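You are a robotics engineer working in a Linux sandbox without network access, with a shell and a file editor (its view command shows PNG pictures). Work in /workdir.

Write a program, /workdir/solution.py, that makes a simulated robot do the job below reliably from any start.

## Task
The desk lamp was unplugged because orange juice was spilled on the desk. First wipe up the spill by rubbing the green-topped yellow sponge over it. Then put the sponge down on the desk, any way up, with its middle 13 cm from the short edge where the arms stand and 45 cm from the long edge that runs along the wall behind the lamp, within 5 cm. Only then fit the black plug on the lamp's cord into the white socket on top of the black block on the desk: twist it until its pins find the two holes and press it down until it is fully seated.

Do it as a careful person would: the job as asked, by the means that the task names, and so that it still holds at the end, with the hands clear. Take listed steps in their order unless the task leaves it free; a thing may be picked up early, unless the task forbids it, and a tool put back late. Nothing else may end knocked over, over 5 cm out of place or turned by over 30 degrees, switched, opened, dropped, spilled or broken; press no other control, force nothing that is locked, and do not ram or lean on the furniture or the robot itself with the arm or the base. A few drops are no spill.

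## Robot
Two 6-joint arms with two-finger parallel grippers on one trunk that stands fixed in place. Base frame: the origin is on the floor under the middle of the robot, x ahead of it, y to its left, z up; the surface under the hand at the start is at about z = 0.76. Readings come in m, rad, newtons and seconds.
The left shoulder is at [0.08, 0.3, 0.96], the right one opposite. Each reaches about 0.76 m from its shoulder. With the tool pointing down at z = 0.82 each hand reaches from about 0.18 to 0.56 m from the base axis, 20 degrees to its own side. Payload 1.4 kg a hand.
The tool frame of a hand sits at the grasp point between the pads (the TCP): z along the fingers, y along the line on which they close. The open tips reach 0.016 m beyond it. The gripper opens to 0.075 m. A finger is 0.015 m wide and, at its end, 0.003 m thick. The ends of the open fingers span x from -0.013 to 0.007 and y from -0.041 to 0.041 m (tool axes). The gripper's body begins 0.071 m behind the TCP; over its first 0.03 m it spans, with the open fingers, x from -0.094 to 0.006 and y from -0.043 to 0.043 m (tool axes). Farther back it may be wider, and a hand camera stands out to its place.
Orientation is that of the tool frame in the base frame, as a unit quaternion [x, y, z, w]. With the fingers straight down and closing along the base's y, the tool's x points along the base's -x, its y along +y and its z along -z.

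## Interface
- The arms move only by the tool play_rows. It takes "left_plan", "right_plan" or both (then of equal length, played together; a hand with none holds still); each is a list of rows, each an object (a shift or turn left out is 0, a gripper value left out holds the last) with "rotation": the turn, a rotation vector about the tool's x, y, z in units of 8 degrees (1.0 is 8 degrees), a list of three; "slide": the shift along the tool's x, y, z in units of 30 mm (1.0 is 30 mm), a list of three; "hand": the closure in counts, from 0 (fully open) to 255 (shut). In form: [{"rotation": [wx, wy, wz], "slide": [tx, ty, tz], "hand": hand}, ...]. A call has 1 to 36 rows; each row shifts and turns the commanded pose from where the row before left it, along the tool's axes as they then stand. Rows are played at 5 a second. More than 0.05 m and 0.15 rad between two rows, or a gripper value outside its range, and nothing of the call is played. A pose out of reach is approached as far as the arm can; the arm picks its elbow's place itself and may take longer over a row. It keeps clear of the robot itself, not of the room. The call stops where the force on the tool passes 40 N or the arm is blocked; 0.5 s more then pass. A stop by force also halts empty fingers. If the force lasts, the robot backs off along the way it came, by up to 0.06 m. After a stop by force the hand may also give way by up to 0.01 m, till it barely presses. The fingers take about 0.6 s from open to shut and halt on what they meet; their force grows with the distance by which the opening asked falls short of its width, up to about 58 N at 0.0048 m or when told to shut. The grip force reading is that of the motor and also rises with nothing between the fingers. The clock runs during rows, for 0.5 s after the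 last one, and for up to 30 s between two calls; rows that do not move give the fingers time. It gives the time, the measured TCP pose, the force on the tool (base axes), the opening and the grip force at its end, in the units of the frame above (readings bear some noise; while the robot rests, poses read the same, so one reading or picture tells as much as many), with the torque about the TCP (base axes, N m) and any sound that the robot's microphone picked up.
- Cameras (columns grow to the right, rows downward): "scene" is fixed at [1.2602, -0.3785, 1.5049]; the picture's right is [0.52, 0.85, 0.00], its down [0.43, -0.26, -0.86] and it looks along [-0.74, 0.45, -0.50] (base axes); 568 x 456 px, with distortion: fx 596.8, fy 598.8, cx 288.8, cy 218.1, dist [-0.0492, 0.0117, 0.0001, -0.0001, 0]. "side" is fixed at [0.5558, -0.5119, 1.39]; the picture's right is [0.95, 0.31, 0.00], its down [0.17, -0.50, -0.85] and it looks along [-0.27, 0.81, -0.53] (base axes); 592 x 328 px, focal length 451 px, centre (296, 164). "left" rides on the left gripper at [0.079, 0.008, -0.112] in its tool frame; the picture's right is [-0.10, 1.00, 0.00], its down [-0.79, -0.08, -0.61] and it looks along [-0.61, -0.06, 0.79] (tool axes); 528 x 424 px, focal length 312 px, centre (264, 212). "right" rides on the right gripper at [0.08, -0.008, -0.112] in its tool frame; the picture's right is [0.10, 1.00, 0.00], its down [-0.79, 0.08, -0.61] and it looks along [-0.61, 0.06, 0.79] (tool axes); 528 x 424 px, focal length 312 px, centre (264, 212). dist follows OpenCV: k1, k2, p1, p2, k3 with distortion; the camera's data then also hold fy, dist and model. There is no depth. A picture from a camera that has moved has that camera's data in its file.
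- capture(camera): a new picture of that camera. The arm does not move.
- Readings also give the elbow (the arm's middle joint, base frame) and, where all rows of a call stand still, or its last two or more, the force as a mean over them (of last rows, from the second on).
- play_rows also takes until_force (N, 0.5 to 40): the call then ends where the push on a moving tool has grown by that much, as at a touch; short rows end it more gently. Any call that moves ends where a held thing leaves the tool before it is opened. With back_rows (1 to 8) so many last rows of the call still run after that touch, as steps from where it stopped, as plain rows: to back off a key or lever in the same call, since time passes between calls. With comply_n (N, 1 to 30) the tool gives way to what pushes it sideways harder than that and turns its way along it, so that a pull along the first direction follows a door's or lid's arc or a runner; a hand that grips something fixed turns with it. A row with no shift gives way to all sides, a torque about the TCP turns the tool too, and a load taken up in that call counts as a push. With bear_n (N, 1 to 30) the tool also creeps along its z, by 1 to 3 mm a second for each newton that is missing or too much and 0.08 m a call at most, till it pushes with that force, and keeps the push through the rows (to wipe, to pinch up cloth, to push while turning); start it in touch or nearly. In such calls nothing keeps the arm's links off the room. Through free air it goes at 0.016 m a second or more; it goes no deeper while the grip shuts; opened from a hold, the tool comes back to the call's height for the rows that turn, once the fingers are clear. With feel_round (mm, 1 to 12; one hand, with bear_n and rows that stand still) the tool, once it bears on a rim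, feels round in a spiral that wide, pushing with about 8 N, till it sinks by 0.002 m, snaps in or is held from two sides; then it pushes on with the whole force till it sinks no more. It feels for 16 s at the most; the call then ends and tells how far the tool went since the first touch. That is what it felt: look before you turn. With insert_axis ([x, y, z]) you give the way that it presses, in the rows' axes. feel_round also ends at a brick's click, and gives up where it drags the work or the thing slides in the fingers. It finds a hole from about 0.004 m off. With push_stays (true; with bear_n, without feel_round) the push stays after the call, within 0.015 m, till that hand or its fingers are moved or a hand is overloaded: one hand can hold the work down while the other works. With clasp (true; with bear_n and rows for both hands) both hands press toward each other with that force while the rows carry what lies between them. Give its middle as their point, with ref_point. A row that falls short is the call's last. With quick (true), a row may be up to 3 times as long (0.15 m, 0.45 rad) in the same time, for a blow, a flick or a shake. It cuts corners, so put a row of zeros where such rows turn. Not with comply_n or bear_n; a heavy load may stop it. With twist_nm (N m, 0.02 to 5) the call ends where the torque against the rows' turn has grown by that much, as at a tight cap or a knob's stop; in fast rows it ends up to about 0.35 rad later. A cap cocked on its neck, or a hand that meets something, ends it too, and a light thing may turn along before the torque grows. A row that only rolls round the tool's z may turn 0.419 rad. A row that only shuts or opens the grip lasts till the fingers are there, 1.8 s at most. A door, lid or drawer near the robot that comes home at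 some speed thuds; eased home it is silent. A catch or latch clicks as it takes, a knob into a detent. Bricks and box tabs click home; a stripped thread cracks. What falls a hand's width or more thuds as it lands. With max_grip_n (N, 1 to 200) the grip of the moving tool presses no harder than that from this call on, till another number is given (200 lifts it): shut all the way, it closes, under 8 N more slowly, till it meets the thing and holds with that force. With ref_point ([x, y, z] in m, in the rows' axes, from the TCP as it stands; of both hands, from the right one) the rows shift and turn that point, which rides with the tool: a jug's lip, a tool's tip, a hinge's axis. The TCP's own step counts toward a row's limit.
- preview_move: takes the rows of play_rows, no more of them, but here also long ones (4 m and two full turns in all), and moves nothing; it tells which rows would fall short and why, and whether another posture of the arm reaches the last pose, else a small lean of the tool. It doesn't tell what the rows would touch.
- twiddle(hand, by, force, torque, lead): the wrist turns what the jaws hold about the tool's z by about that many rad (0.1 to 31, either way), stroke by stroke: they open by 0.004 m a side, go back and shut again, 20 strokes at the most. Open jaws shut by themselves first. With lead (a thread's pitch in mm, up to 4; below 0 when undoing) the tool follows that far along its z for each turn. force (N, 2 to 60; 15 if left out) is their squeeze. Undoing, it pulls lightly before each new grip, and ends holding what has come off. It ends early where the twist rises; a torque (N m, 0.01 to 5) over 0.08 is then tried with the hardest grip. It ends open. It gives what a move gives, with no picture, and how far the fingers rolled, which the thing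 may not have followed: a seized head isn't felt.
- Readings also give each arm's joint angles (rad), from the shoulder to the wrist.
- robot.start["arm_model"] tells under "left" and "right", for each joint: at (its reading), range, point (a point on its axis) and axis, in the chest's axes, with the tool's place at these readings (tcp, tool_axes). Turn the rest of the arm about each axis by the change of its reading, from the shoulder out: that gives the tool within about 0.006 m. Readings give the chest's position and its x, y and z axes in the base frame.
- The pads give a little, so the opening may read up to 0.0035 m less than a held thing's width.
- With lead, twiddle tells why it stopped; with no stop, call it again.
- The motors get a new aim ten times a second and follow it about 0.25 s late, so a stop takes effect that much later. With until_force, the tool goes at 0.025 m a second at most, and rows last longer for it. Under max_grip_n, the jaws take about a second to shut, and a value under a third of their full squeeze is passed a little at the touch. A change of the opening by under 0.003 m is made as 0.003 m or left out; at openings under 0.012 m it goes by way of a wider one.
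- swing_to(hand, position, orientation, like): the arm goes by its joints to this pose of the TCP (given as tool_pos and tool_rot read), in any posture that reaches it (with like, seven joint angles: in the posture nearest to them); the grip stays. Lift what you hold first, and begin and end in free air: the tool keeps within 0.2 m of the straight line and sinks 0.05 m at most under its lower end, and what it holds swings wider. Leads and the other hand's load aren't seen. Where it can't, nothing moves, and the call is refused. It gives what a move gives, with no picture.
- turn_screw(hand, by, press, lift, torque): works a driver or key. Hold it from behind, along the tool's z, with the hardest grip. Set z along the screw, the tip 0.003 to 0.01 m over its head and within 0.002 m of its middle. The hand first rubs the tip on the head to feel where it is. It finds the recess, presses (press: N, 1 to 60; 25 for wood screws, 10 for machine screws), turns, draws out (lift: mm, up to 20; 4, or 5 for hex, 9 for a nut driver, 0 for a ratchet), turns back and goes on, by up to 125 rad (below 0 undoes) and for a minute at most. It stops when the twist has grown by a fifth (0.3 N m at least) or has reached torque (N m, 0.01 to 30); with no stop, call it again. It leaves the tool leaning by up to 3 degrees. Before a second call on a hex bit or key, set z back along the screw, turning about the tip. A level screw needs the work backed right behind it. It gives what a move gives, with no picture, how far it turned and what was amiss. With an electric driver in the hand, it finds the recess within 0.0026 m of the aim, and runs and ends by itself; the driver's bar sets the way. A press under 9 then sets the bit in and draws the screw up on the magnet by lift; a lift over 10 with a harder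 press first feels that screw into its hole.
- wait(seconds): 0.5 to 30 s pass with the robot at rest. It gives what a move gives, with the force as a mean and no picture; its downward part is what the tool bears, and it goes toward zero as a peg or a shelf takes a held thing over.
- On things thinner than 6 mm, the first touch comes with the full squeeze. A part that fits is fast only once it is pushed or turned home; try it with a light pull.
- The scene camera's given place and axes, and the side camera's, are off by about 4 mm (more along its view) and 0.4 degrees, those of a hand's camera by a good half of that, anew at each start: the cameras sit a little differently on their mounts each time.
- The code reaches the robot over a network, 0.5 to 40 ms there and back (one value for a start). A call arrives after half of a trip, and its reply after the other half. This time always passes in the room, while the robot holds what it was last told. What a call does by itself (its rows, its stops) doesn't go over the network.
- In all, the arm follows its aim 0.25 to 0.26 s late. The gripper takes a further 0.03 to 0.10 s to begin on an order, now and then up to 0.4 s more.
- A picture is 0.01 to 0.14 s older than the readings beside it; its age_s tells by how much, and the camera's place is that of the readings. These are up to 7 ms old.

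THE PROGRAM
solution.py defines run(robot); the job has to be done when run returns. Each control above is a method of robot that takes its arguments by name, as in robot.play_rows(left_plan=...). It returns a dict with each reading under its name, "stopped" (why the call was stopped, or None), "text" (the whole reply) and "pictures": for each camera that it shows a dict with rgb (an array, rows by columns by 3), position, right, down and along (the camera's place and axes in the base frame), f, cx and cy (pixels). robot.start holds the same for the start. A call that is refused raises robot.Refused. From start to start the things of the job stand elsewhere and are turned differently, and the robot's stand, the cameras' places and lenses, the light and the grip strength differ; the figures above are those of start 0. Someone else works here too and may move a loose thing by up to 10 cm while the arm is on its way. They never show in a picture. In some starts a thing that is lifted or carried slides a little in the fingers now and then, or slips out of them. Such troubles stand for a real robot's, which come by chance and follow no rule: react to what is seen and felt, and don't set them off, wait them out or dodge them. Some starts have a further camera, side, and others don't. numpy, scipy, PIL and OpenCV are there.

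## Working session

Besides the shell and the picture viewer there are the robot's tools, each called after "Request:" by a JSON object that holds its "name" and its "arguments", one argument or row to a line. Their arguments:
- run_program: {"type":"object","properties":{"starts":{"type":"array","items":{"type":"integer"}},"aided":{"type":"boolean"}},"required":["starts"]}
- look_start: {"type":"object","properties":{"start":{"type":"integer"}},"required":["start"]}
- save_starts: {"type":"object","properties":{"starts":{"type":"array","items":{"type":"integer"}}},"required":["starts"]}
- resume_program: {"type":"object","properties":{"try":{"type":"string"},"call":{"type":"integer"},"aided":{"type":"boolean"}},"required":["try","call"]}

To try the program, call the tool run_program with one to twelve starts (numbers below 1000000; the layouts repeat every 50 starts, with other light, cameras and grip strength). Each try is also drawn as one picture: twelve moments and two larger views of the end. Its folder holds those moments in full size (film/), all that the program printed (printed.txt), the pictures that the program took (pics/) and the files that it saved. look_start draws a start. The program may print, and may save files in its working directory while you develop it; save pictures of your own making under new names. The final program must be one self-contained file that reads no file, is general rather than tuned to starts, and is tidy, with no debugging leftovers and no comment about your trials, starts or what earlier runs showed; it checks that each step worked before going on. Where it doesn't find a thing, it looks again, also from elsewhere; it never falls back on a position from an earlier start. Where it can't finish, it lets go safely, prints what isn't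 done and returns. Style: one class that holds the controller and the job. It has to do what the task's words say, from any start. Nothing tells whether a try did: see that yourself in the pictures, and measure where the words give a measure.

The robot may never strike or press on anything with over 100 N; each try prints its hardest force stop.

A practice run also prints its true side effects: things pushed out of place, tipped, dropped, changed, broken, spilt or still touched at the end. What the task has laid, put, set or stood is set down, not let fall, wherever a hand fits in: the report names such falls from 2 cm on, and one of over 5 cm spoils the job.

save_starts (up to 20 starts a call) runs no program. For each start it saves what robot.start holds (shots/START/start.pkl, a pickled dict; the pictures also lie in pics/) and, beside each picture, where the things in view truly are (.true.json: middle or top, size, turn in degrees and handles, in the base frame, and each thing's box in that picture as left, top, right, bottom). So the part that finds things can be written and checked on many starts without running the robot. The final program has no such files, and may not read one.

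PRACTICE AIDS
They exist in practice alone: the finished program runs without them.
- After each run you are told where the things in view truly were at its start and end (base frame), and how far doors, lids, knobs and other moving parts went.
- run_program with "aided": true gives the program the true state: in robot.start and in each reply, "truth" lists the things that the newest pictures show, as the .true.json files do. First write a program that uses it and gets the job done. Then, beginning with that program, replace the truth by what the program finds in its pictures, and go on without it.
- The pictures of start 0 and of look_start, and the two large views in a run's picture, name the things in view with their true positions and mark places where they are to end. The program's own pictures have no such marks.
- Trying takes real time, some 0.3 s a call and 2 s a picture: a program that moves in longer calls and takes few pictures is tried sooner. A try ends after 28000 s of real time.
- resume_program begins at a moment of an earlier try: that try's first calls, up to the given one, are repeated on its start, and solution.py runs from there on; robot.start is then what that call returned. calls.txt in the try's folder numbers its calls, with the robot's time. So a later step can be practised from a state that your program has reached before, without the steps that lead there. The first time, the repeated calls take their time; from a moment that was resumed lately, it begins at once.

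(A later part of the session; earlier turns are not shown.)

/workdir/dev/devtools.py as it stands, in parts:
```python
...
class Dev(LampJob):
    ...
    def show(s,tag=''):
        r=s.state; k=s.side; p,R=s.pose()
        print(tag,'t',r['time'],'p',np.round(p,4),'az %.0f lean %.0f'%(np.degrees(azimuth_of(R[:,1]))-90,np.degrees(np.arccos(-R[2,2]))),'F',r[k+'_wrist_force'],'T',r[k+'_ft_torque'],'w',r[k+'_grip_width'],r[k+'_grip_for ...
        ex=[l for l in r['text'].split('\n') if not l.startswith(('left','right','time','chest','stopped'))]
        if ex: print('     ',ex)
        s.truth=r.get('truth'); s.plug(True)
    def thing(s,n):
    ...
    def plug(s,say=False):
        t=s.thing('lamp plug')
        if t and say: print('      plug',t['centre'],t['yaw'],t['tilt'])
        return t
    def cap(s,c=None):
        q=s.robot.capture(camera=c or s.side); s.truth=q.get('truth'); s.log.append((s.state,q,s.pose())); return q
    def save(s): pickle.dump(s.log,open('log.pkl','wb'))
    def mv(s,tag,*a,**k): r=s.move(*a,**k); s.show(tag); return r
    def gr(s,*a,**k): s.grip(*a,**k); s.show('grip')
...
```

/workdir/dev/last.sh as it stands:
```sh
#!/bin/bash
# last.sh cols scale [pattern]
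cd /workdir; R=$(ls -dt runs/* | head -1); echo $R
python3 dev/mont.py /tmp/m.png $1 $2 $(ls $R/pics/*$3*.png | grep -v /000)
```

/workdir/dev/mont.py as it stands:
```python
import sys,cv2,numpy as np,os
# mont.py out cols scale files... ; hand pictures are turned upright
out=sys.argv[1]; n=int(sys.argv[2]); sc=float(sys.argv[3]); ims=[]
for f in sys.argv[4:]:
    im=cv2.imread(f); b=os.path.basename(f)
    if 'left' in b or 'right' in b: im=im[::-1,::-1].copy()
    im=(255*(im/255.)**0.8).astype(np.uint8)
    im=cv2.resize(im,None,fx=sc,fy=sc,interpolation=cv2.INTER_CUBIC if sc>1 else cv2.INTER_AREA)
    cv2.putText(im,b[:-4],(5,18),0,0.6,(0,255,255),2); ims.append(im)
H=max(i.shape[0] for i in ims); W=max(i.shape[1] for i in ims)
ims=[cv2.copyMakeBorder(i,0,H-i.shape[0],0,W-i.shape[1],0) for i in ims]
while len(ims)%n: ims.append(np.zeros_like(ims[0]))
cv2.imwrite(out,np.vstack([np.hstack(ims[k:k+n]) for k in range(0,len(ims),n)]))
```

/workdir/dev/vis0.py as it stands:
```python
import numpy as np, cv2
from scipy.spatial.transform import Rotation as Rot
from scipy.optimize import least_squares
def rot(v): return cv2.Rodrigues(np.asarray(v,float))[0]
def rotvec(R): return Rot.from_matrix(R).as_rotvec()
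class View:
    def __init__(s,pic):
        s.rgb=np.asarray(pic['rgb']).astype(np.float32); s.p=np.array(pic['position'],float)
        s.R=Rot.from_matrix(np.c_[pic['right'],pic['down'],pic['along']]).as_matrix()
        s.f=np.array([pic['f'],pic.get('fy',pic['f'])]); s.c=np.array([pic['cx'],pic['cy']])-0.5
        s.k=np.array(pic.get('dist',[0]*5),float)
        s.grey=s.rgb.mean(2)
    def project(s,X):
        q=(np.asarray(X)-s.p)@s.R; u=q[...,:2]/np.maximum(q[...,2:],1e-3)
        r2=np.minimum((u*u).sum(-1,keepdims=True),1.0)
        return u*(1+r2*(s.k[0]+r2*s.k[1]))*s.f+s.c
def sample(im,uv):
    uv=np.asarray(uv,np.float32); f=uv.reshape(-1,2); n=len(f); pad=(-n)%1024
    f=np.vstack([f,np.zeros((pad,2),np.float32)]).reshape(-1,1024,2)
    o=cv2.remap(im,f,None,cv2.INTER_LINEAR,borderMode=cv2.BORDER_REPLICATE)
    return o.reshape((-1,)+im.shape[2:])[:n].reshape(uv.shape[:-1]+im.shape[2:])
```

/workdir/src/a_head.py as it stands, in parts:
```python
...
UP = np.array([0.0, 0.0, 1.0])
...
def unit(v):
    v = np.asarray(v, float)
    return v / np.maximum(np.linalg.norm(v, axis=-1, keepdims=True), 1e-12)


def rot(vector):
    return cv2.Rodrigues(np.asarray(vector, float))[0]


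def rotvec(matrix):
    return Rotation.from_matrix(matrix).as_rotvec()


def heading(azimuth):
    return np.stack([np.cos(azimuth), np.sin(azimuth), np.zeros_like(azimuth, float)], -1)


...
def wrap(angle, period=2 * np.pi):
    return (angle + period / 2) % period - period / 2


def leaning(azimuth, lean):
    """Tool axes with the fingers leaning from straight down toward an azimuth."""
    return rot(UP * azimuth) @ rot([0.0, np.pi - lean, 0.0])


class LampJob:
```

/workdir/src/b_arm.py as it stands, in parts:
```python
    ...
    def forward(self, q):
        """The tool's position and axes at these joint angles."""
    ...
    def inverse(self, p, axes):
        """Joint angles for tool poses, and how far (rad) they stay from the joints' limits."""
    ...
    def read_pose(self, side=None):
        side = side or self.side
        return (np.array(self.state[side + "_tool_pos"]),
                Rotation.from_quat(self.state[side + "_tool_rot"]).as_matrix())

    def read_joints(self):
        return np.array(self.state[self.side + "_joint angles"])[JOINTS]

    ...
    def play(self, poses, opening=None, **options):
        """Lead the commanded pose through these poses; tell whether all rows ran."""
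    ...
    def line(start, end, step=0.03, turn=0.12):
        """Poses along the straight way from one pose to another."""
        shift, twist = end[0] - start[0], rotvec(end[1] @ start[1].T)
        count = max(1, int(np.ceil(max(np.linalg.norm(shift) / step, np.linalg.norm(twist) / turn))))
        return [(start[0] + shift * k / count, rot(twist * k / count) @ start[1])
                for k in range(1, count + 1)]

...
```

View /tmp/m.png

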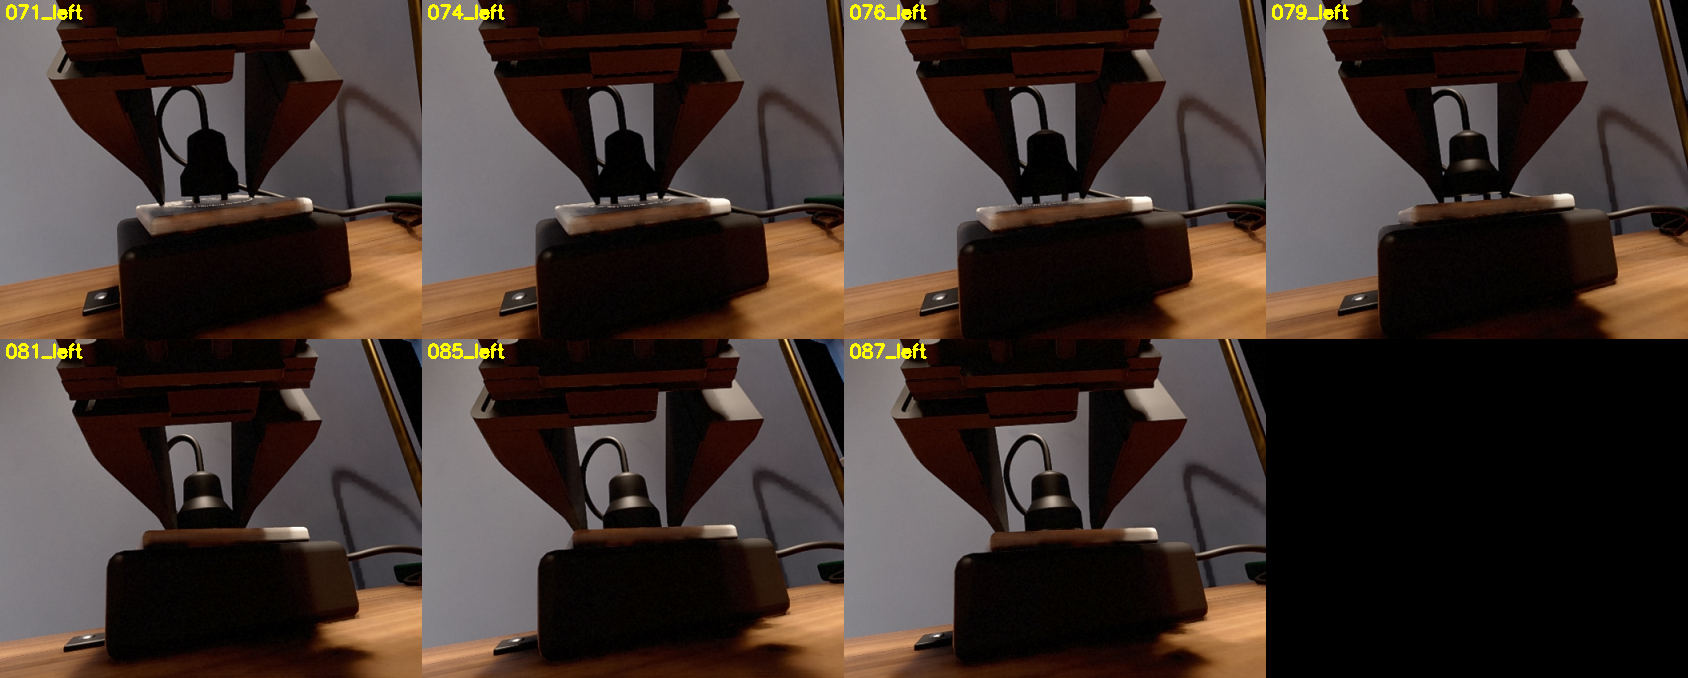

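```bash
cd /workdir && cat > dev/e9.py <<'E'
def run(robot):
    d=Dev(robot); D=np.radians; d.joint_error=D([0.69,0.42,-0.44,0.79,2.44,4.11])
    a=d.aim[d.side]; d.play(d.line(a,(a[0]+0.06*UP,a[1]),0.015),opening=0.05); d.show('up'); d.aim[d.side]=d.read_pose()
    R=leaning(D(72),D(55)); G=np.array([-0.002,0,0.004]); g=np.array([0.58,0.33,0.8105+0.034])-R@G
    d.mv('up',g,R,within=0.002,opening=0.05,step=0.01); d.cap()
    d.gr(0); d.cap()
    p0,R0=d.read_pose()
    for k in range(12):
        a=d.aim[d.side]; p,R=d.read_pose(); miss=(p0-p)*[1,1,0]
        d.play(d.line(a,(a[0]+0.7*miss-0.005*UP,rot(0.8*rotvec(R0@R.T))@a[1]),0.004)); d.show('press')
        if d.state['left_wrist_force'][2]>28: break
    d.cap(); print(d.aim[d.side][0]-d.read_pose()[0], np.degrees(rotvec(d.aim[d.side][1]@R0.T)))
    d.play(d.line(d.aim[d.side],d.read_pose(),0.01)); d.show('unload')
    d.gr(0.05); d.cap()
    d.mv('back',g-0.04*heading(D(72))+0.01*UP,R); d.cap()
    d.save()
E
cat src/a_head.py src/b_arm.py dev/devtools.py dev/e9.py > solution.py
```

```text
(no output)
```

Request:
{"name": "resume_program", "arguments": {
  "try": "015_start5",
  "call": 52,
  "aided": true
}}

```text
start 5: the program ran to its end; ended at 82 s after 25 calls; force stops 0; side effects: sponge was not pressed home; sponge was laid on the spill, not wiped over it; sponge was let fall 3 cm into its place; picture: runs/017_start5/film.png
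truly, at the start (base frame, m): sponge middle [0.38, 0.21, 0.776]; desk middle [1.185, -0.23, 0.38], turned 0.0 degrees; lamp plug middle [0.604, 0.177, 0.789], turned 103.0 degrees; desk socket middle [0.58, 0.33, 0.794], turned 0.0 degrees; coin middle [0.515, -0.19, 0.761], turned 50.0 degrees; coin middle [0.48, -0.235, 0.761], turned 150.0 degrees; magnifying glass middle [0.4, -0.31, 0.769], turned 12.0 degrees; coin middle [0.565, -0.175, 0.761], turned 100.0 degrees; coin middle [0.55, -0.23, 0.761], turned 0.0 degrees; note checker middle [0.68, 0.02, 0.804], turned 0.0 degrees
truly, at the end (base frame, m): sponge middle [0.377, 0.212, 0.776]; desk middle [1.185, -0.23, 0.38], turned 0.0 degrees; lamp plug middle [0.581, 0.33, 0.82], turned 180.0 degrees; desk socket middle [0.58, 0.33, 0.794], turned 0.0 degrees; lamp cord middle [0.674, 0.339, 0.805]; eraser middle [0.7, 0.185, 0.766], turned 25.0 degrees; note checker middle [0.68, 0.02, 0.804], turned 0.0 degrees; note checker switch middle [0.75, 0.036, 0.851], turned to -12.0 degrees (shut -12.0, open 12.0); desk lamp switch middle [0.88, 0.319, 0.785], turned to 12.0 degrees (shut -12.0, open 12.0); socket block cord middle [0.58, 0.416, 0.538]; coin middle [0.515, -0.19, 0.761], turned 50.0 degrees; coin middle [0.48, -0.235, 0.761], turned 150.0 degrees; magnifying glass middle [0.4, -0.31, 0.769], turned 12.0 degrees; coin middle [0.565, -0.175, 0.761], turned 100.0 degrees; coin middle [0.55, -0.23, 0.761], turned 0.0 degrees
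truly, parts that move: desk lamp switch turns from -12 (shut) to 12 (open) degrees: 12 at the start, 12 to 12 on the way, 12 at the end; note checker switch turns from -12 (shut) to 12 (open) degrees: -12 at the start, -12 to -12 on the way, -12 at the end
01, -0.02] w 0.05 0.0 
      plug [0.58, 0.33, 0.821] 180.0 0
grip t 66.9 p [0.5783 0.3267 0.8463] az 72 lean 55 F [1.5, -0.8, 0.1] T [0.07, 0.05, -0.01] w 0.0238 60.5 
      plug [0.581, 0.33, 0.821] -180.0 1
press t 67.8 p [0.5783 0.3266 0.846 ] az 72 lean 55 F [4.0, -0.4, 0.2] T [-0.12, 0.1, -0.03] w 0.0238 60.3 
      plug [0.581, 0.33, 0.821] -180.0 1
press t 68.8 p [0.5784 0.327  0.8458] az 72 lean 55 F [6.1, -2.7, 3.8] T [-0.18, 0.0, 0.01] w 0.0238 60.1 
      plug [0.581, 0.33, 0.821] 180.0 1
press t 69.7 p [0.5784 0.327  0.8453] az 72 lean 56 F [6.4, -4.3, 3.9] T [-0.19, 0.1, 0.02] w 0.0238 60.1 
      plug [0.581, 0.33, 0.821] 180.0 1
press t 70.6 p [0.5781 0.3271 0.8449] az 72 lean 56 F [3.1, -3.0, 5.6] T [-0.2, 0.04, 0.08] w 0.0238 59.9 
      plug [0.58, 0.33, 0.821] 180.0 1
press t 71.5 p [0.5777 0.3269 0.8446] az 72 lean 56 F [-4.5, 0.1, 4.9] T [-0.12, 0.05, 0.07] w 0.0238 60.3 
      plug [0.58, 0.33, 0.821] 180.0 1
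press t 72.5 p [0.578  0.327  0.8443] az 72 lean 56 F [-8.0, 1.1, 5.3] T [-0.14, 0.0, 0.07] w 0.0238 59.6 
      plug [0.58, 0.33, 0.821] 180.0 1
press t 73.5 p [0.5787 0.3271 0.8443] az 72 lean 56 F [-0.6, -2.4, 6.4] T [-0.05, 0.04, -0.01] w 0.0238 60.4 
      plug [0.581, 0.33, 0.821] -180.0 2
press t 74.4 p [0.5787 0.3271 0.8438] az 72 lean 56 F [0.1, -3.4, 9.6] T [-0.06, 0.15, -0.03] w 0.0238 60.5 
      plug [0.581, 0.33, 0.82] 180.0 2
press t 75.3 p [0.5785 0.3267 0.8432] az 72 lean 56 F [0.3, -4.0, 10.1] T [-0.11, 0.21, 0.07] w 0.0238 59.9 
      plug [0.581, 0.33, 0.82] 180.0 1
press t 76.3 p [0.5785 0.3267 0.8429] az 72 lean 56 F [-1.6, -3.6, 10.8] T [-0.07, 0.11, -0.02] w 0.0238 59.9 
      plug [0.581, 0.33, 0.82] 180.0 1
press t 77.2 p [0.5783 0.3269 0.8427] az 72 lean 56 F [-1.6, -5.1, 12.3] T [-0.11, 0.12, -0.01] w 0.0238 60.4 
      plug [0.581, 0.33, 0.82] 180.0 1
press t 78.1 p [0.5783 0.327  0.8423] az 72 lean 56 F [-8.3, -0.9, 11.8] T [0.12, 0.17, -0.05] w 0.0238 60.5 
      plug [0.581, 0.33, 0.82] -180.0 1
[ 0.00405723  0.00672658 -0.05039404] [-2.79253422 -0.76668391  1.51290793]
unload t 79.9 p [0.5782 0.3246 0.8454] az 72 lean 56 F [-4.4, 2.1, 0.5] T [0.17, -0.06, -0.12] w 0.0238 60.4 
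      plug [0.581, 0.33, 0.82] -180.0 1
grip t 81.0 p [0.576  0.3218 0.8425] az 72 lean 54 F [-3.8, 1.6, -1.0] T [0.1, -0.04, 0.0] w 0.05 0.1 
      plug [0.581, 0.33, 0.82] 180.0 1
back t 82.1 p [0.5663 0.2822 0.8583] az 69 lean 52 F [4.7, -2.0, 0.4] T [0.11, -0.02, 0.07] w 0.05 0.0 
      plug [0.581, 0.33, 0.82] 180.0 1
```

```bash
cd /workdir && bash dev/last.sh 3 1
```

```text
runs/017_start5
```

View /tmp/m.png

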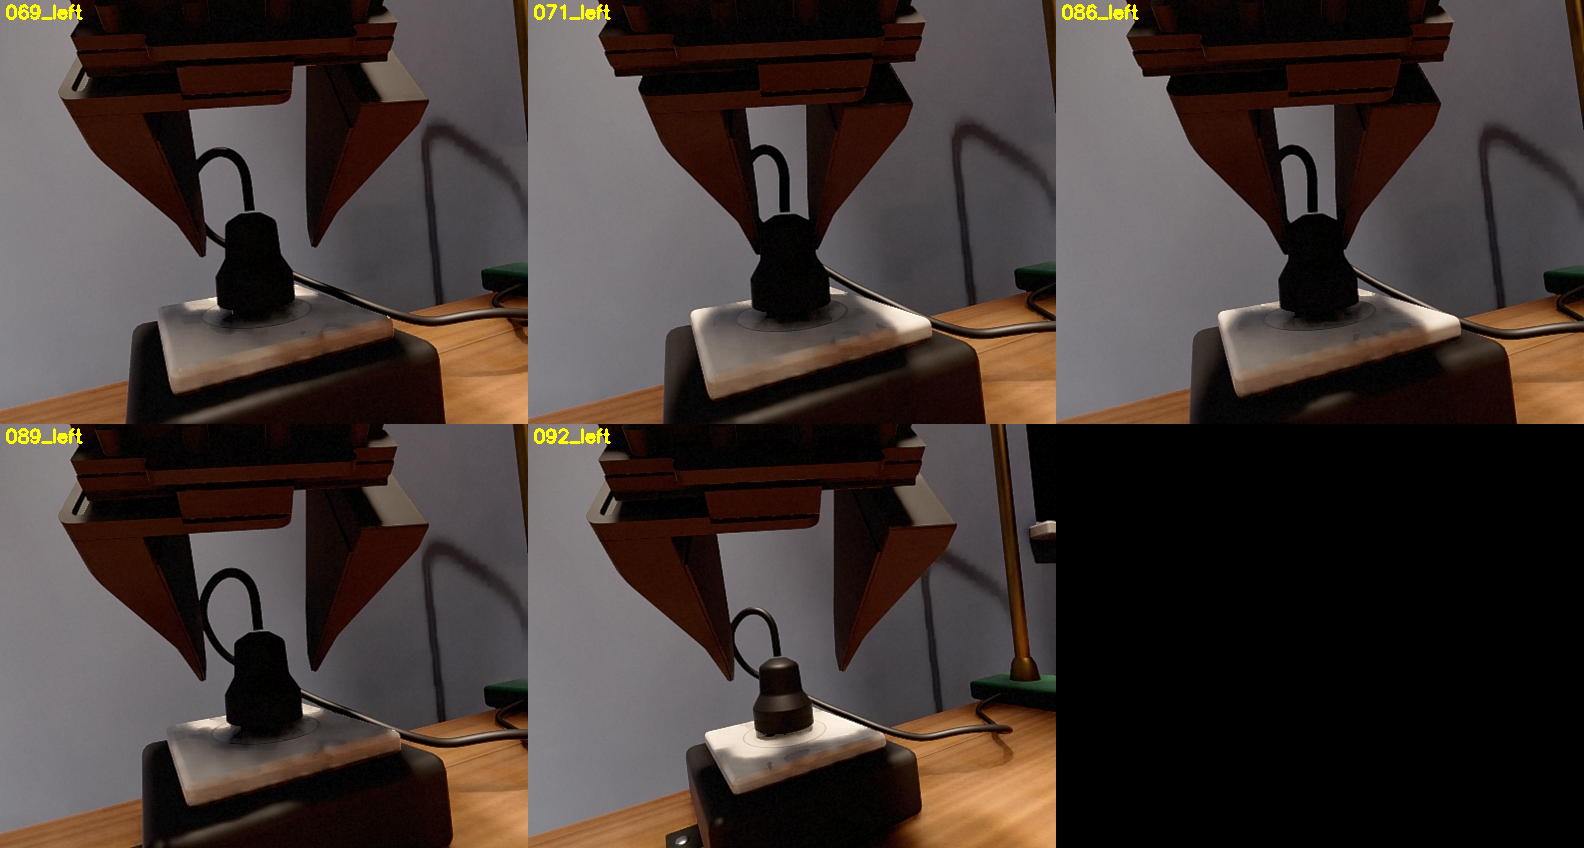

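```bash
cd /workdir && sed -i 's/-0.005\*UP/-0.014*UP/; s/@a\[1\]),0.004))/@a[1]),0.005))/' dev/e9.py && sed -i "s/> *28: break/>31 or d.state['stopped']: break/" dev/e9.py && cat src/a_head.py src/b_arm.py dev/devtools.py dev/e9.py > solution.py
```

```text
(no output)
```

Request:
{"name": "resume_program", "arguments": {
  "try": "015_start5",
  "call": 52,
  "aided": true
}}

```text
start 5: the program ran to its end; ended at 84 s after 23 calls; force stops 0; side effects: sponge was not pressed home; sponge was laid on the spill, not wiped over it; sponge was let fall 3 cm into its place; picture: runs/018_start5/film.png
truly, at the start (base frame, m): sponge middle [0.38, 0.21, 0.776]; desk middle [1.185, -0.23, 0.38], turned 0.0 degrees; lamp plug middle [0.604, 0.177, 0.789], turned 103.0 degrees; desk socket middle [0.58, 0.33, 0.794], turned 0.0 degrees; coin middle [0.515, -0.19, 0.761], turned 50.0 degrees; coin middle [0.48, -0.235, 0.761], turned 150.0 degrees; magnifying glass middle [0.4, -0.31, 0.769], turned 12.0 degrees; coin middle [0.565, -0.175, 0.761], turned 100.0 degrees; coin middle [0.55, -0.23, 0.761], turned 0.0 degrees; note checker middle [0.68, 0.02, 0.804], turned 0.0 degrees
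truly, at the end (base frame, m): sponge middle [0.377, 0.212, 0.776]; desk middle [1.185, -0.23, 0.38], turned 0.0 degrees; lamp plug middle [0.58, 0.33, 0.818], turned 180.0 degrees; desk socket middle [0.58, 0.33, 0.794], turned 0.0 degrees; lamp cord middle [0.674, 0.339, 0.805]; eraser middle [0.7, 0.185, 0.766], turned 25.0 degrees; note checker middle [0.68, 0.02, 0.804], turned 0.0 degrees; note checker switch middle [0.75, 0.036, 0.851], turned to -12.0 degrees (shut -12.0, open 12.0); desk lamp switch middle [0.88, 0.319, 0.785], turned to 12.0 degrees (shut -12.0, open 12.0); socket block cord middle [0.58, 0.416, 0.538]; coin middle [0.515, -0.19, 0.761], turned 50.0 degrees; coin middle [0.48, -0.235, 0.761], turned 150.0 degrees; magnifying glass middle [0.4, -0.31, 0.769], turned 12.0 degrees; coin middle [0.565, -0.175, 0.761], turned 100.0 degrees; coin middle [0.55, -0.23, 0.761], turned 0.0 degrees
truly, parts that move: desk lamp switch turns from -12 (shut) to 12 (open) degrees: 12 at the start, 12 to 12 on the way, 12 at the end; note checker switch turns from -12 (shut) to 12 (open) degrees: -12 at the start, -12 to -12 on the way, -12 at the end
up t 62.9 p [0.5716 0.3083 0.8197] az 73 lean 55 F [0.7, 1.0, -1.5] T [0.11, -0.06, -0.01] w 0.05 0.1 
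      plug [0.58, 0.33, 0.821] 180.0 0
up t 65.7 p [0.5799 0.3254 0.8463] az 72 lean 55 F [8.2, -3.0, -0.7] T [-0.06, 0.04, -0.06] w 0.05 0.0 
      plug [0.58, 0.33, 0.821] 180.0 0
grip t 67.4 p [0.5776 0.3261 0.8462] az 72 lean 55 F [0.0, -0.6, 0.4] T [-0.08, 0.15, 0.04] w 0.0245 59.9 
      plug [0.58, 0.33, 0.821] 180.0 1
press t 68.5 p [0.5777 0.3263 0.8452] az 72 lean 55 F [5.6, -3.1, 4.1] T [-0.17, 0.13, 0.07] w 0.0245 59.8 
      plug [0.58, 0.33, 0.821] 180.0 1
press t 69.7 p [0.5777 0.3257 0.8443] az 72 lean 56 F [3.8, -4.7, 8.0] T [-0.33, 0.09, 0.2] w 0.0245 60.8 
      plug [0.58, 0.33, 0.821] 180.0 1
press t 70.8 p [0.5772 0.3261 0.8431] az 71 lean 57 F [-4.0, -3.4, 8.8] T [-0.17, 0.1, 0.16] w 0.0241 58.2 
      plug [0.58, 0.33, 0.82] 180.0 1
press t 71.9 p [0.5774 0.3258 0.8421] az 72 lean 56 F [-8.1, -2.7, 12.7] T [-0.11, 0.22, 0.18] w 0.0241 58.4 
      plug [0.58, 0.33, 0.82] 180.0 1
press t 73.0 p [0.5782 0.326  0.8412] az 72 lean 56 F [-6.5, -4.6, 15.6] T [-0.15, -0.01, 0.08] w 0.0241 58.3 
      plug [0.581, 0.33, 0.82] 180.0 1
press t 74.2 p [0.5784 0.3264 0.8399] az 71 lean 56 F [-6.7, -7.1, 20.4] T [-0.05, 0.23, 0.36] w 0.0241 58.2 
      plug [0.581, 0.33, 0.82] 180.0 2
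press t 75.3 p [0.5782 0.3267 0.8386] az 71 lean 57 F [-9.4, -6.6, 23.0] T [-0.04, 0.36, 0.31] w 0.0241 58.2 
      plug [0.581, 0.33, 0.82] 180.0 2
press t 76.4 p [0.5787 0.327  0.8375] az 71 lean 57 F [-11.1, -8.2, 26.3] T [0.0, 0.13, 0.01] w 0.0241 58.4 
      plug [0.581, 0.33, 0.819] 180.0 2
press t 77.8 p [0.5785 0.3274 0.8356] az 72 lean 57 F [-14.4, -10.1, 30.3] T [0.31, 0.06, 0.27] w 0.0241 57.7 
      plug [0.581, 0.33, 0.819] 180.0 2
press t 78.9 p [0.5777 0.3279 0.8304] az 72 lean 57 F [-14.2, -10.8, 31.6] T [0.37, 0.03, 0.2] w 0.0241 57.8 
      plug [0.581, 0.33, 0.819] 180.0 2
[ 0.00255723  0.00586658 -0.11781404] [-10.1260923   -0.68130439   2.79291748]
unload t 81.9 p [0.5774 0.3242 0.8416] az 72 lean 57 F [-4.1, 1.2, 1.0] T [0.06, -0.2, 0.09] w 0.0245 60.5 
      plug [0.58, 0.33, 0.818] 180.0 1
grip t 83.0 p [0.5775 0.3219 0.8388] az 72 lean 56 F [-6.8, 2.3, 0.4] T [0.08, -0.06, 0.04] w 0.0497 0.1 
      plug [0.58, 0.33, 0.818] 180.0 1
back t 83.9 p [0.5619 0.2815 0.852 ] az 69 lean 54 F [-6.2, 4.2, -1.3] T [0.05, -0.01, -0.04] w 0.0497 0.1 
      plug [0.58, 0.33, 0.818] 180.0 1
```

```bash
cd /workdir && python3 - <<'E'
s=open('dev/e9.py').read()
a=s.index("    for k in range(12)"); b=s.index("    d.cap(); print")
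s=s[:a]+'''    for k in range(18):
        a=d.aim[d.side]; p,R=d.read_pose(); F=np.array(d.state['left_wrist_force']); T=np.array(d.state['left_ft_torque'])
        step=F*[1,1,0]*0.0004-UP*np.clip((30-F[2])*0.003,0,0.012)
        d.play(d.line(a,(a[0]+step,rot(0.8*rotvec(R0@R.T))@a[1]),0.005)); d.show('press')
        if d.state['stopped']: break
'''+s[b:]
open('dev/e9.py','w').write(s)
E
python3 - <<'E'
s=open('/workdir/dev/devtools.py').read()
s=s.replace("(r['stopped'] or '')[:90])","(r['stopped'] or '')[:90],end='')").replace("if ex: print('     ',ex)","if ex: print(' ',ex,end='')").replace("s.plug(True)","s.plug(True); print()").replace("print('      plug',t['centre'],t['yaw'],t['tilt'])","print(' plug',t['centre'],t['yaw'],t['tilt'],end='')")
open('/workdir/dev/devtools.py','w').write(s)
E
cat src/a_head.py src/b_arm.py dev/devtools.py dev/e9.py > solution.py
```

```text
(no output)
```

Request:
{"name": "resume_program", "arguments": {
  "try": "015_start5",
  "call": 52,
  "aided": true
}}

```text
start 5: the program ran to its end; ended at 90 s after 31 calls; force stops 0; side effects: sponge was not pressed home; sponge was laid on the spill, not wiped over it; sponge was let fall 3 cm into its place; picture: runs/019_start5/film.png
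truly, at the start (base frame, m): sponge middle [0.38, 0.21, 0.776]; desk middle [1.185, -0.23, 0.38], turned 0.0 degrees; lamp plug middle [0.604, 0.177, 0.789], turned 103.0 degrees; desk socket middle [0.58, 0.33, 0.794], turned 0.0 degrees; coin middle [0.515, -0.19, 0.761], turned 50.0 degrees; coin middle [0.48, -0.235, 0.761], turned 150.0 degrees; magnifying glass middle [0.4, -0.31, 0.769], turned 12.0 degrees; coin middle [0.565, -0.175, 0.761], turned 100.0 degrees; coin middle [0.55, -0.23, 0.761], turned 0.0 degrees; note checker middle [0.68, 0.02, 0.804], turned 0.0 degrees
truly, at the end (base frame, m): sponge middle [0.377, 0.212, 0.776]; desk middle [1.185, -0.23, 0.38], turned 0.0 degrees; lamp plug middle [0.58, 0.33, 0.816], turned 180.0 degrees; desk socket middle [0.58, 0.33, 0.794], turned 0.0 degrees; lamp cord middle [0.674, 0.339, 0.804]; eraser middle [0.7, 0.185, 0.766], turned 25.0 degrees; note checker middle [0.68, 0.02, 0.804], turned 0.0 degrees; note checker switch middle [0.75, 0.036, 0.851], turned to -12.0 degrees (shut -12.0, open 12.0); desk lamp switch middle [0.88, 0.319, 0.785], turned to 12.0 degrees (shut -12.0, open 12.0); socket block cord middle [0.58, 0.416, 0.538]; coin middle [0.515, -0.19, 0.761], turned 50.0 degrees; coin middle [0.48, -0.235, 0.761], turned 150.0 degrees; magnifying glass middle [0.4, -0.31, 0.769], turned 12.0 degrees; coin middle [0.565, -0.175, 0.761], turned 100.0 degrees; coin middle [0.55, -0.23, 0.761], turned 0.0 degrees
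truly, parts that move: desk lamp switch turns from -12 (shut) to 12 (open) degrees: 12 at the start, 12 to 12 on the way, 12 at the end; note checker switch turns from -12 (shut) to 12 (open) degrees: -12 at the start, -12 to -12 on the way, -12 at the end
t 72.5 p [0.578 0.326 0.842] az 72 lean 57 F [-3.7, -3.3, 13.3] T [-0.12, 0.32, 0.04] w 0.0238 60.1  plug [0.58, 0.33, 0.82] 180.0 1
press t 73.7 p [0.578  0.3266 0.8411] az 72 lean 57 F [-9.1, -2.7, 15.2] T [-0.07, 0.14, 0.02] w 0.0238 59.8  plug [0.581, 0.33, 0.82] 180.0 1
press t 75.0 p [0.5783 0.3268 0.84  ] az 72 lean 57 F [-2.5, -5.6, 18.5] T [-0.16, 0.19, 0.05] w 0.0241 60.0  plug [0.58, 0.33, 0.82] 180.0 1
press t 76.1 p [0.5782 0.3268 0.8392] az 72 lean 57 F [-11.8, -2.9, 19.8] T [-0.11, 0.05, -0.03] w 0.0238 60.2  plug [0.581, 0.33, 0.82] -180.0 1
press t 77.3 p [0.5781 0.3272 0.8363] az 72 lean 57 F [-7.4, -5.0, 23.5] T [0.09, 0.2, -0.07] w 0.0238 60.0  plug [0.58, 0.33, 0.817] 180.0 2
press t 78.4 p [0.5779 0.3274 0.8341] az 72 lean 57 F [-7.5, -7.2, 25.4] T [0.2, 0.23, 0.07] w 0.0238 59.6   ['heard: snap'] plug [0.58, 0.33, 0.816] 180.0 1
press t 79.5 p [0.5777 0.3273 0.8333] az 72 lean 57 F [-8.5, -6.2, 30.3] T [0.17, 0.26, 0.07] w 0.0241 60.1  plug [0.58, 0.33, 0.816] 180.0 1
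press t 80.3 p [0.5775 0.3273 0.8333] az 72 lean 57 F [-9.9, -5.6, 27.9] T [0.48, 0.16, 0.04] w 0.0238 60.1  plug [0.58, 0.33, 0.816] 180.0 1
press t 81.2 p [0.5775 0.3273 0.8324] az 72 lean 57 F [-9.1, -7.2, 30.0] T [0.46, 0.15, 0.04] w 0.0241 60.0  plug [0.58, 0.33, 0.816] -180.0 1
press t 81.9 p [0.5771 0.3272 0.8328] az 72 lean 56 F [-7.3, -6.8, 29.7] T [0.71, 0.26, 0.09] w 0.0241 59.6  plug [0.58, 0.33, 0.816] 180.0 1
press t 82.7 p [0.5771 0.3271 0.8321] az 72 lean 56 F [-9.7, -4.7, 29.3] T [0.58, -0.07, 0.08] w 0.0241 60.3  plug [0.58, 0.33, 0.816] -180.0 1
press t 83.4 p [0.5765 0.327  0.8315] az 72 lean 56 F [-8.1, -4.4, 29.8] T [0.61, 0.15, 0.0] w 0.0241 60.1  plug [0.58, 0.33, 0.816] -180.0 1
press t 84.1 p [0.5759 0.3269 0.8317] az 72 lean 55 F [-6.2, -4.1, 28.5] T [0.84, 0.37, 0.03] w 0.0241 60.8  plug [0.58, 0.33, 0.816] -180.0 1
press t 85.0 p [0.5758 0.3267 0.828 ] az 72 lean 55 F [-9.1, -3.2, 29.0] T [0.51, -0.04, -0.08] w 0.0241 59.3  plug [0.58, 0.33, 0.816] -180.0 1
[-0.03538277 -0.02016342 -0.12249404] [-16.02376964   8.16338646   1.92350178]
unload t 88.2 p [0.5768 0.3247 0.8401] az 72 lean 56 F [-3.1, 2.7, 0.0] T [0.19, 0.09, -0.22] w 0.0238 59.9  plug [0.58, 0.33, 0.816] -179.0 1
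grip t 89.3 p [0.5746 0.3216 0.8368] az 72 lean 54 F [1.1, 0.2, 1.5] T [0.1, 0.01, 0.0] w 0.05 0.1  plug [0.58, 0.33, 0.816] 180.0 0
back t 90.3 p [0.5607 0.2841 0.8522] az 69 lean 51 F [-2.7, 1.4, -1.1] T [0.05, -0.08, 0.05] w 0.05 0.0  plug [0.58, 0.33, 0.816] 180.0 0
```

```bash
cd /workdir && cat > dev/off.py <<'E'
"""Offline helpers: build the class from src and wrap a fake robot."""
import pickle, glob, json, types, numpy as np, cv2, sys
def load():
    src=''.join(open(f).read() for f in sorted(glob.glob('/workdir/src/[a-y]_*.py')))
    m=types.ModuleType('sol'); exec(compile(src,'sol','exec'),m.__dict__); open('/tmp/sol.py','w').write(src); return m
class Fake:
    class Refused(Exception): pass
    def __init__(s,start): s.start=pickle.load(open(f'/workdir/shots/{start}/start.pkl','rb')) if isinstance(start,int) else start
def truth(s):
    T={}
    for c in ('scene','side','left','right'):
        try: t=json.load(open(f'/workdir/shots/{s}/pics/000_{c}.true.json'))['things']
        except OSError: continue
        for x in t: T.setdefault(x['name'],x)
    return T
E
python3 - <<'E'
import sys; sys.path.insert(0,'/workdir/dev')
from off import *
S=load(); d=S.LampJob(Fake(5))
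for run,dp,dr in (('019',[-0.03538277,-0.02016342,-0.12249404],[-16.02376964,8.16338646,1.92350178]),('018',[0.00255723,0.00586658,-0.11781404],[-10.1260923,-0.68130439,2.79291748])):
    L=pickle.load(open(f'/workdir/runs/{run}_start5/log.pkl','rb'))
    d.state=L[1][0]; R0=d.read_pose()[1]; d.state=L[2][0]; p,R=d.read_pose(); q=d.read_joints()
    qa,_=d.inverse(p+dp,S.rot(np.radians(dr))@R0); qm,_=d.inverse(p,R)
    W=-np.r_[d.state['left_wrist_force'],d.state['left_ft_torque']]
    J=np.array([np.r_[d.forward(q+1e-5*e)[0]-d.forward(q)[0],S.rotvec(d.forward(q+1e-5*e)[1]@d.forward(q)[1].T)]/1e-5 for e in np.eye(6)])
    print(np.round(qa-qm,3),np.round(J@W,2),np.round(J@W/(qa-qm),1))
E
```

```text
[-0.042  0.176  0.068 -0.101 -0.299  0.044] [-1.47 12.85  5.34 -0.87 -3.04  0.52] [35.4 73.  79.   8.6 10.2 11.9]
[-0.074  0.188  0.052 -0.258 -0.22   0.044] [-4.95 13.6   4.9  -1.68 -2.41  0.52] [66.7 72.2 94.   6.5 11.  11.8]
```

```bash
cd /workdir && cat > dev/study.py <<'E'
import sys; sys.path.insert(0,'/workdir/dev')
from off import *
S=load(); D=np.radians; UP=S.UP
beta={12:-61,16:-51,18:98,29:129,31:-67,32:145,36:-58,37:-55,39:90,40:150,41:-66,43:111,46:92,47:127}
C=[]
for zone,(s,w) in enumerate(((0.008,0.046),(0.033,0.032))):
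  for flip in (0,1):
    for th in (15,25,35,45,50,55,60,65,70,75,80):
      for ps in range(0,360,5):
        R=S.leaning(D(ps),D(th))@np.diag([1-2*flip,1-2*flip,1]); C.append((UP*s-R@[-0.002,0,0.007],R,w,zone,flip,th,ps))
t=np.array([c[0] for c in C]); R=np.array([c[1] for c in C]); W=np.array([c[2] for c in C]); I=np.array([c[3:] for c in C])
F=np.array([[0.006,0.003,0.016],[-0.004,0.003,0.016],[-0.05,0.01,-0.03],[-0.094,0.006,-0.071],[0.006,0.023,-0.04],[0.006,0.023,-0.07]])
def pts(W):
    a=F[None]+np.array([0,.5,0])*W[:,None,None]
    B=np.array([[0.079,0.008,-0.112,0.021],[-0.044,0,-0.166,0.045],[-0.094,.043,-0.1,0],[-0.094,-.043,-0.1,0],[0.006,.043,-0.1,0],[0.006,-.043,-0.1,0]])
    return np.concatenate([a,a*[1,-1,1],np.broadcast_to(B[:,:3],(len(W),len(B),3))],1), np.r_[np.zeros(12),B[:,3]]
H,rad=pts(W)
def clear(p,A,sock,ex):
    X=p[:,None]+np.einsum('nij,nkj->nki',A,H); ey=np.cross(UP,ex); r=X-sock
    box=np.maximum(np.maximum(abs(r@ex),abs(r@ey))-0.053,r[...,2])
    return (np.minimum(np.minimum(X[...,2]-0.76,0.16-r@ey),box)-rad).min(1)
def plan(d,o,P,sock,ex):
    p=o+t@P.T; A=P@R; m=d.inverse(p,A)[1]; m=np.minimum(m,d.inverse(p+UP*0.04,A)[1]); c=clear(p,A,sock,ex)
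    best=np.full(len(t),-9.); ph=np.zeros(len(t))
    for k in (1,-1):
        Q=np.c_[k*ex,k*np.cross(UP,ex),UP]; p2=sock+UP*0.011+t@Q.T; A2=Q@R
        m2=np.minimum(d.inverse(p2,A2)[1],d.inverse(p2+UP*0.025,A2)[1]); m2=np.where(clear(p2,A2,sock,ex)>0.002,m2,-9)
        ph=np.where(m2>best,S.wrap(D(I[:,3])+(k<0)*np.pi),ph); best=np.maximum(best,m2)
    return m,c,best,ph
if __name__=='__main__':
  for s in range(50):
    T=truth(s); d=S.LampJob(Fake(s)); d.side='right' if s==7 else 'left'
    sock=np.r_[T['desk socket']['centre'][:2],0.805]; ex=S.heading(D(T['desk socket']['yaw'])); pl=T['lamp plug']
    p=S.heading(D(pl['yaw'])); u=UP*np.cos(D(pl['tilt']))-S.heading(D(beta[s]))*np.sin(D(pl['tilt'])) if s in beta else UP
    q=S.unit(np.cross(u,p)); P=np.c_[np.cross(q,u),q,u]; o=np.array(pl['centre'])-0.0105*u
    m,c,m2,ph=plan(d,o,P,sock,ex); out=[]
    for z in (0,1):
        sc=np.minimum(np.minimum(m,m2),(c+0.002)*40); sc[I[:,0]!=z]=-9; k=sc.argmax()
        out.append('%s n=%3d best %.2f (m %.2f c %.1f m2 %.2f) fl%d th%d ps%d ph2 %.0f'%('RN'[z],(sc>0.05).sum(),sc[k],m[k],c[k]*1e3,m2[k],*I[k,1:],np.degrees(ph[k])))
    if s in beta or s in (4,7,8,11,20,22,30,13,23): print(s,beta.get(s,'-'),' | '.join(out))
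E
python3 dev/study.py
```

```text
4 - R n= 16 best 0.38 (m 0.47 c 7.4 m2 0.59) fl0 th55 ps180 ph2 0 | N n= 38 best 0.68 (m 0.72 c 19.9 m2 0.68) fl0 th60 ps190 ph2 10
7 - R n=  0 best -0.28 (m -0.28 c -5.1 m2 -0.27) fl0 th60 ps60 ph2 60 | N n=  0 best -0.07 (m 0.26 c 7.4 m2 -0.07) fl0 th65 ps65 ph2 65
8 - R n=  0 best -0.52 (m -0.51 c -15.1 m2 -0.47) fl1 th60 ps50 ph2 50 | N n=  0 best -0.49 (m -0.49 c -10.2 m2 -0.47) fl1 th60 ps50 ph2 50
11 - R n=  0 best -0.01 (m -0.01 c 7.4 m2 0.04) fl0 th55 ps215 ph2 35 | N n=  8 best 0.38 (m 0.43 c 7.4 m2 0.58) fl0 th65 ps210 ph2 30
12 -61 R n=  1 best 0.05 (m 0.88 c -0.7 m2 0.22) fl1 th50 ps75 ph2 75 | N n=  0 best -0.05 (m -0.05 c -1.8 m2 0.34) fl0 th70 ps75 ph2 75
13 - R n= 43 best 0.66 (m 0.70 c 14.6 m2 0.97) fl0 th50 ps45 ph2 45 | N n= 71 best 0.87 (m 0.89 c 19.9 m2 0.94) fl0 th60 ps40 ph2 40
16 -51 R n=  0 best -0.14 (m -0.09 c -5.4 m2 0.12) fl0 th65 ps225 ph2 45 | N n= 38 best 0.37 (m 0.39 c 7.2 m2 0.40) fl0 th55 ps200 ph2 20
18 98 R n=  0 best -0.02 (m 0.31 c -2.4 m2 0.03) fl0 th55 ps300 ph2 -60 | N n=  4 best 0.08 (m 0.26 c 0.1 m2 0.31) fl0 th55 ps305 ph2 -55
20 - R n= 57 best 0.66 (m 0.94 c 14.6 m2 0.86) fl0 th50 ps185 ph2 5 | N n= 81 best 0.93 (m 1.03 c 21.2 m2 0.93) fl0 th55 ps195 ph2 15
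22 - R n=  0 best -0.13 (m -0.09 c -5.1 m2 0.46) fl0 th60 ps210 ph2 30 | N n=  4 best 0.38 (m 0.40 c 7.4 m2 0.47) fl0 th65 ps215 ph2 35
23 - R n= 41 best 0.66 (m 0.77 c 14.6 m2 1.08) fl0 th50 ps210 ph2 30 | N n= 66 best 0.96 (m 0.96 c 32.4 m2 0.99) fl0 th55 ps220 ph2 40
29 129 R n=  0 best -0.09 (m 0.25 c -4.3 m2 0.54) fl0 th65 ps310 ph2 -50 | N n= 17 best 0.57 (m 0.73 c 13.6 m2 0.57) fl0 th80 ps325 ph2 -35
30 - R n=  0 best -0.13 (m 0.21 c -5.1 m2 0.37) fl0 th60 ps40 ph2 40 | N n=  6 best 0.37 (m 0.54 c 7.4 m2 0.37) fl0 th65 ps45 ph2 45
31 -67 R n=  0 best -0.15 (m 0.02 c -5.7 m2 0.01) fl0 th70 ps230 ph2 50 | N n=  0 best 0.02 (m 0.02 c -1.3 m2 0.23) fl0 th75 ps230 ph2 50
32 145 R n=  0 best -0.12 (m -0.02 c -4.9 m2 0.49) fl0 th70 ps135 ph2 -45 | N n=  3 best 0.38 (m 0.38 c 12.6 m2 0.47) fl0 th80 ps140 ph2 -40
36 -58 R n= 72 best 0.41 (m 0.96 c 8.2 m2 0.41) fl1 th35 ps270 ph2 90 | N n=216 best 0.55 (m 0.65 c 11.7 m2 0.81) fl0 th25 ps220 ph2 40
37 -55 R n=  0 best 0.03 (m 1.01 c -1.3 m2 0.09) fl1 th35 ps250 ph2 70 | N n= 50 best 0.24 (m 1.19 c 4.0 m2 0.27) fl1 th65 ps250 ph2 70
39 90 R n= 33 best 0.35 (m 0.35 c 6.8 m2 0.39) fl0 th65 ps265 ph2 85 | N n= 52 best 0.31 (m 0.34 c 7.2 m2 0.31) fl0 th70 ps265 ph2 85
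40 150 R n=  0 best -0.42 (m -0.42 c -4.4 m2 -0.36) fl1 th65 ps50 ph2 50 | N n=  0 best -0.44 (m -0.44 c 13.1 m2 -0.35) fl0 th80 ps80 ph2 80
41 -66 R n= 28 best 0.22 (m 0.84 c 3.7 m2 0.22) fl1 th50 ps255 ph2 75 | N n=145 best 0.57 (m 0.57 c 12.2 m2 0.88) fl0 th50 ps225 ph2 45
43 111 R n=  0 best -0.24 (m -0.24 c -7.8 m2 0.59) fl0 th70 ps140 ph2 -40 | N n=  0 best -0.02 (m 0.29 c -2.5 m2 0.70) fl0 th80 ps140 ph2 -40
46 92 R n= 40 best 0.36 (m 0.37 c 7.0 m2 0.45) fl0 th60 ps265 ph2 85 | N n= 61 best 0.36 (m 0.36 c 7.4 m2 0.39) fl0 th65 ps265 ph2 85
47 127 R n=  0 best -0.08 (m -0.08 c -2.6 m2 0.49) fl0 th60 ps120 ph2 -60 | N n=  0 best 0.03 (m 0.03 c -1.1 m2 0.46) fl0 th65 ps130 ph2 -50
```

```bash
cd /workdir && cat > /tmp/rect2.py <<'E'
import sys; sys.path.insert(0,'dev')
from vis0 import *
from off import truth
import json,pickle
ims=[]
for s in map(int,sys.argv[1:]):
    st=pickle.load(open(f'shots/{s}/start.pkl','rb')); row=[]; T=truth(s); so=T['desk socket']; a=np.radians(so['yaw']); ex=np.array([np.cos(a),np.sin(a),0]); ey=np.array([-ex[1],ex[0],0])
    o=np.r_[so['centre'][:2],0.76]
    X=o+(0.1-np.arange(300)[:,None,None]*0.0016)*ex+(0.12-np.arange(300)[None,:,None]*0.0016)*ey
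    for c in ('left','right','scene'):
        v=View(st['pictures'][c]); uv=v.project(X); im=sample(v.rgb,uv); im[(uv<0).any(-1)|(uv>v.rgb.shape[1::-1]).any(-1)]=0
        im=im.astype(np.uint8)[...,::-1].copy(); cv2.putText(im,'%d %s'%(s,c),(3,18),0,0.6,(0,255,255),2); row.append(im)
    ims.append(np.hstack(row))
cv2.imwrite('/tmp/m.png',np.vstack([np.hstack(ims[k:k+2]) for k in range(0,len(ims),2)]))
E
python3 /tmp/rect2.py 0 7 8 9 16 18 19 33
```

```text
(no output)
```

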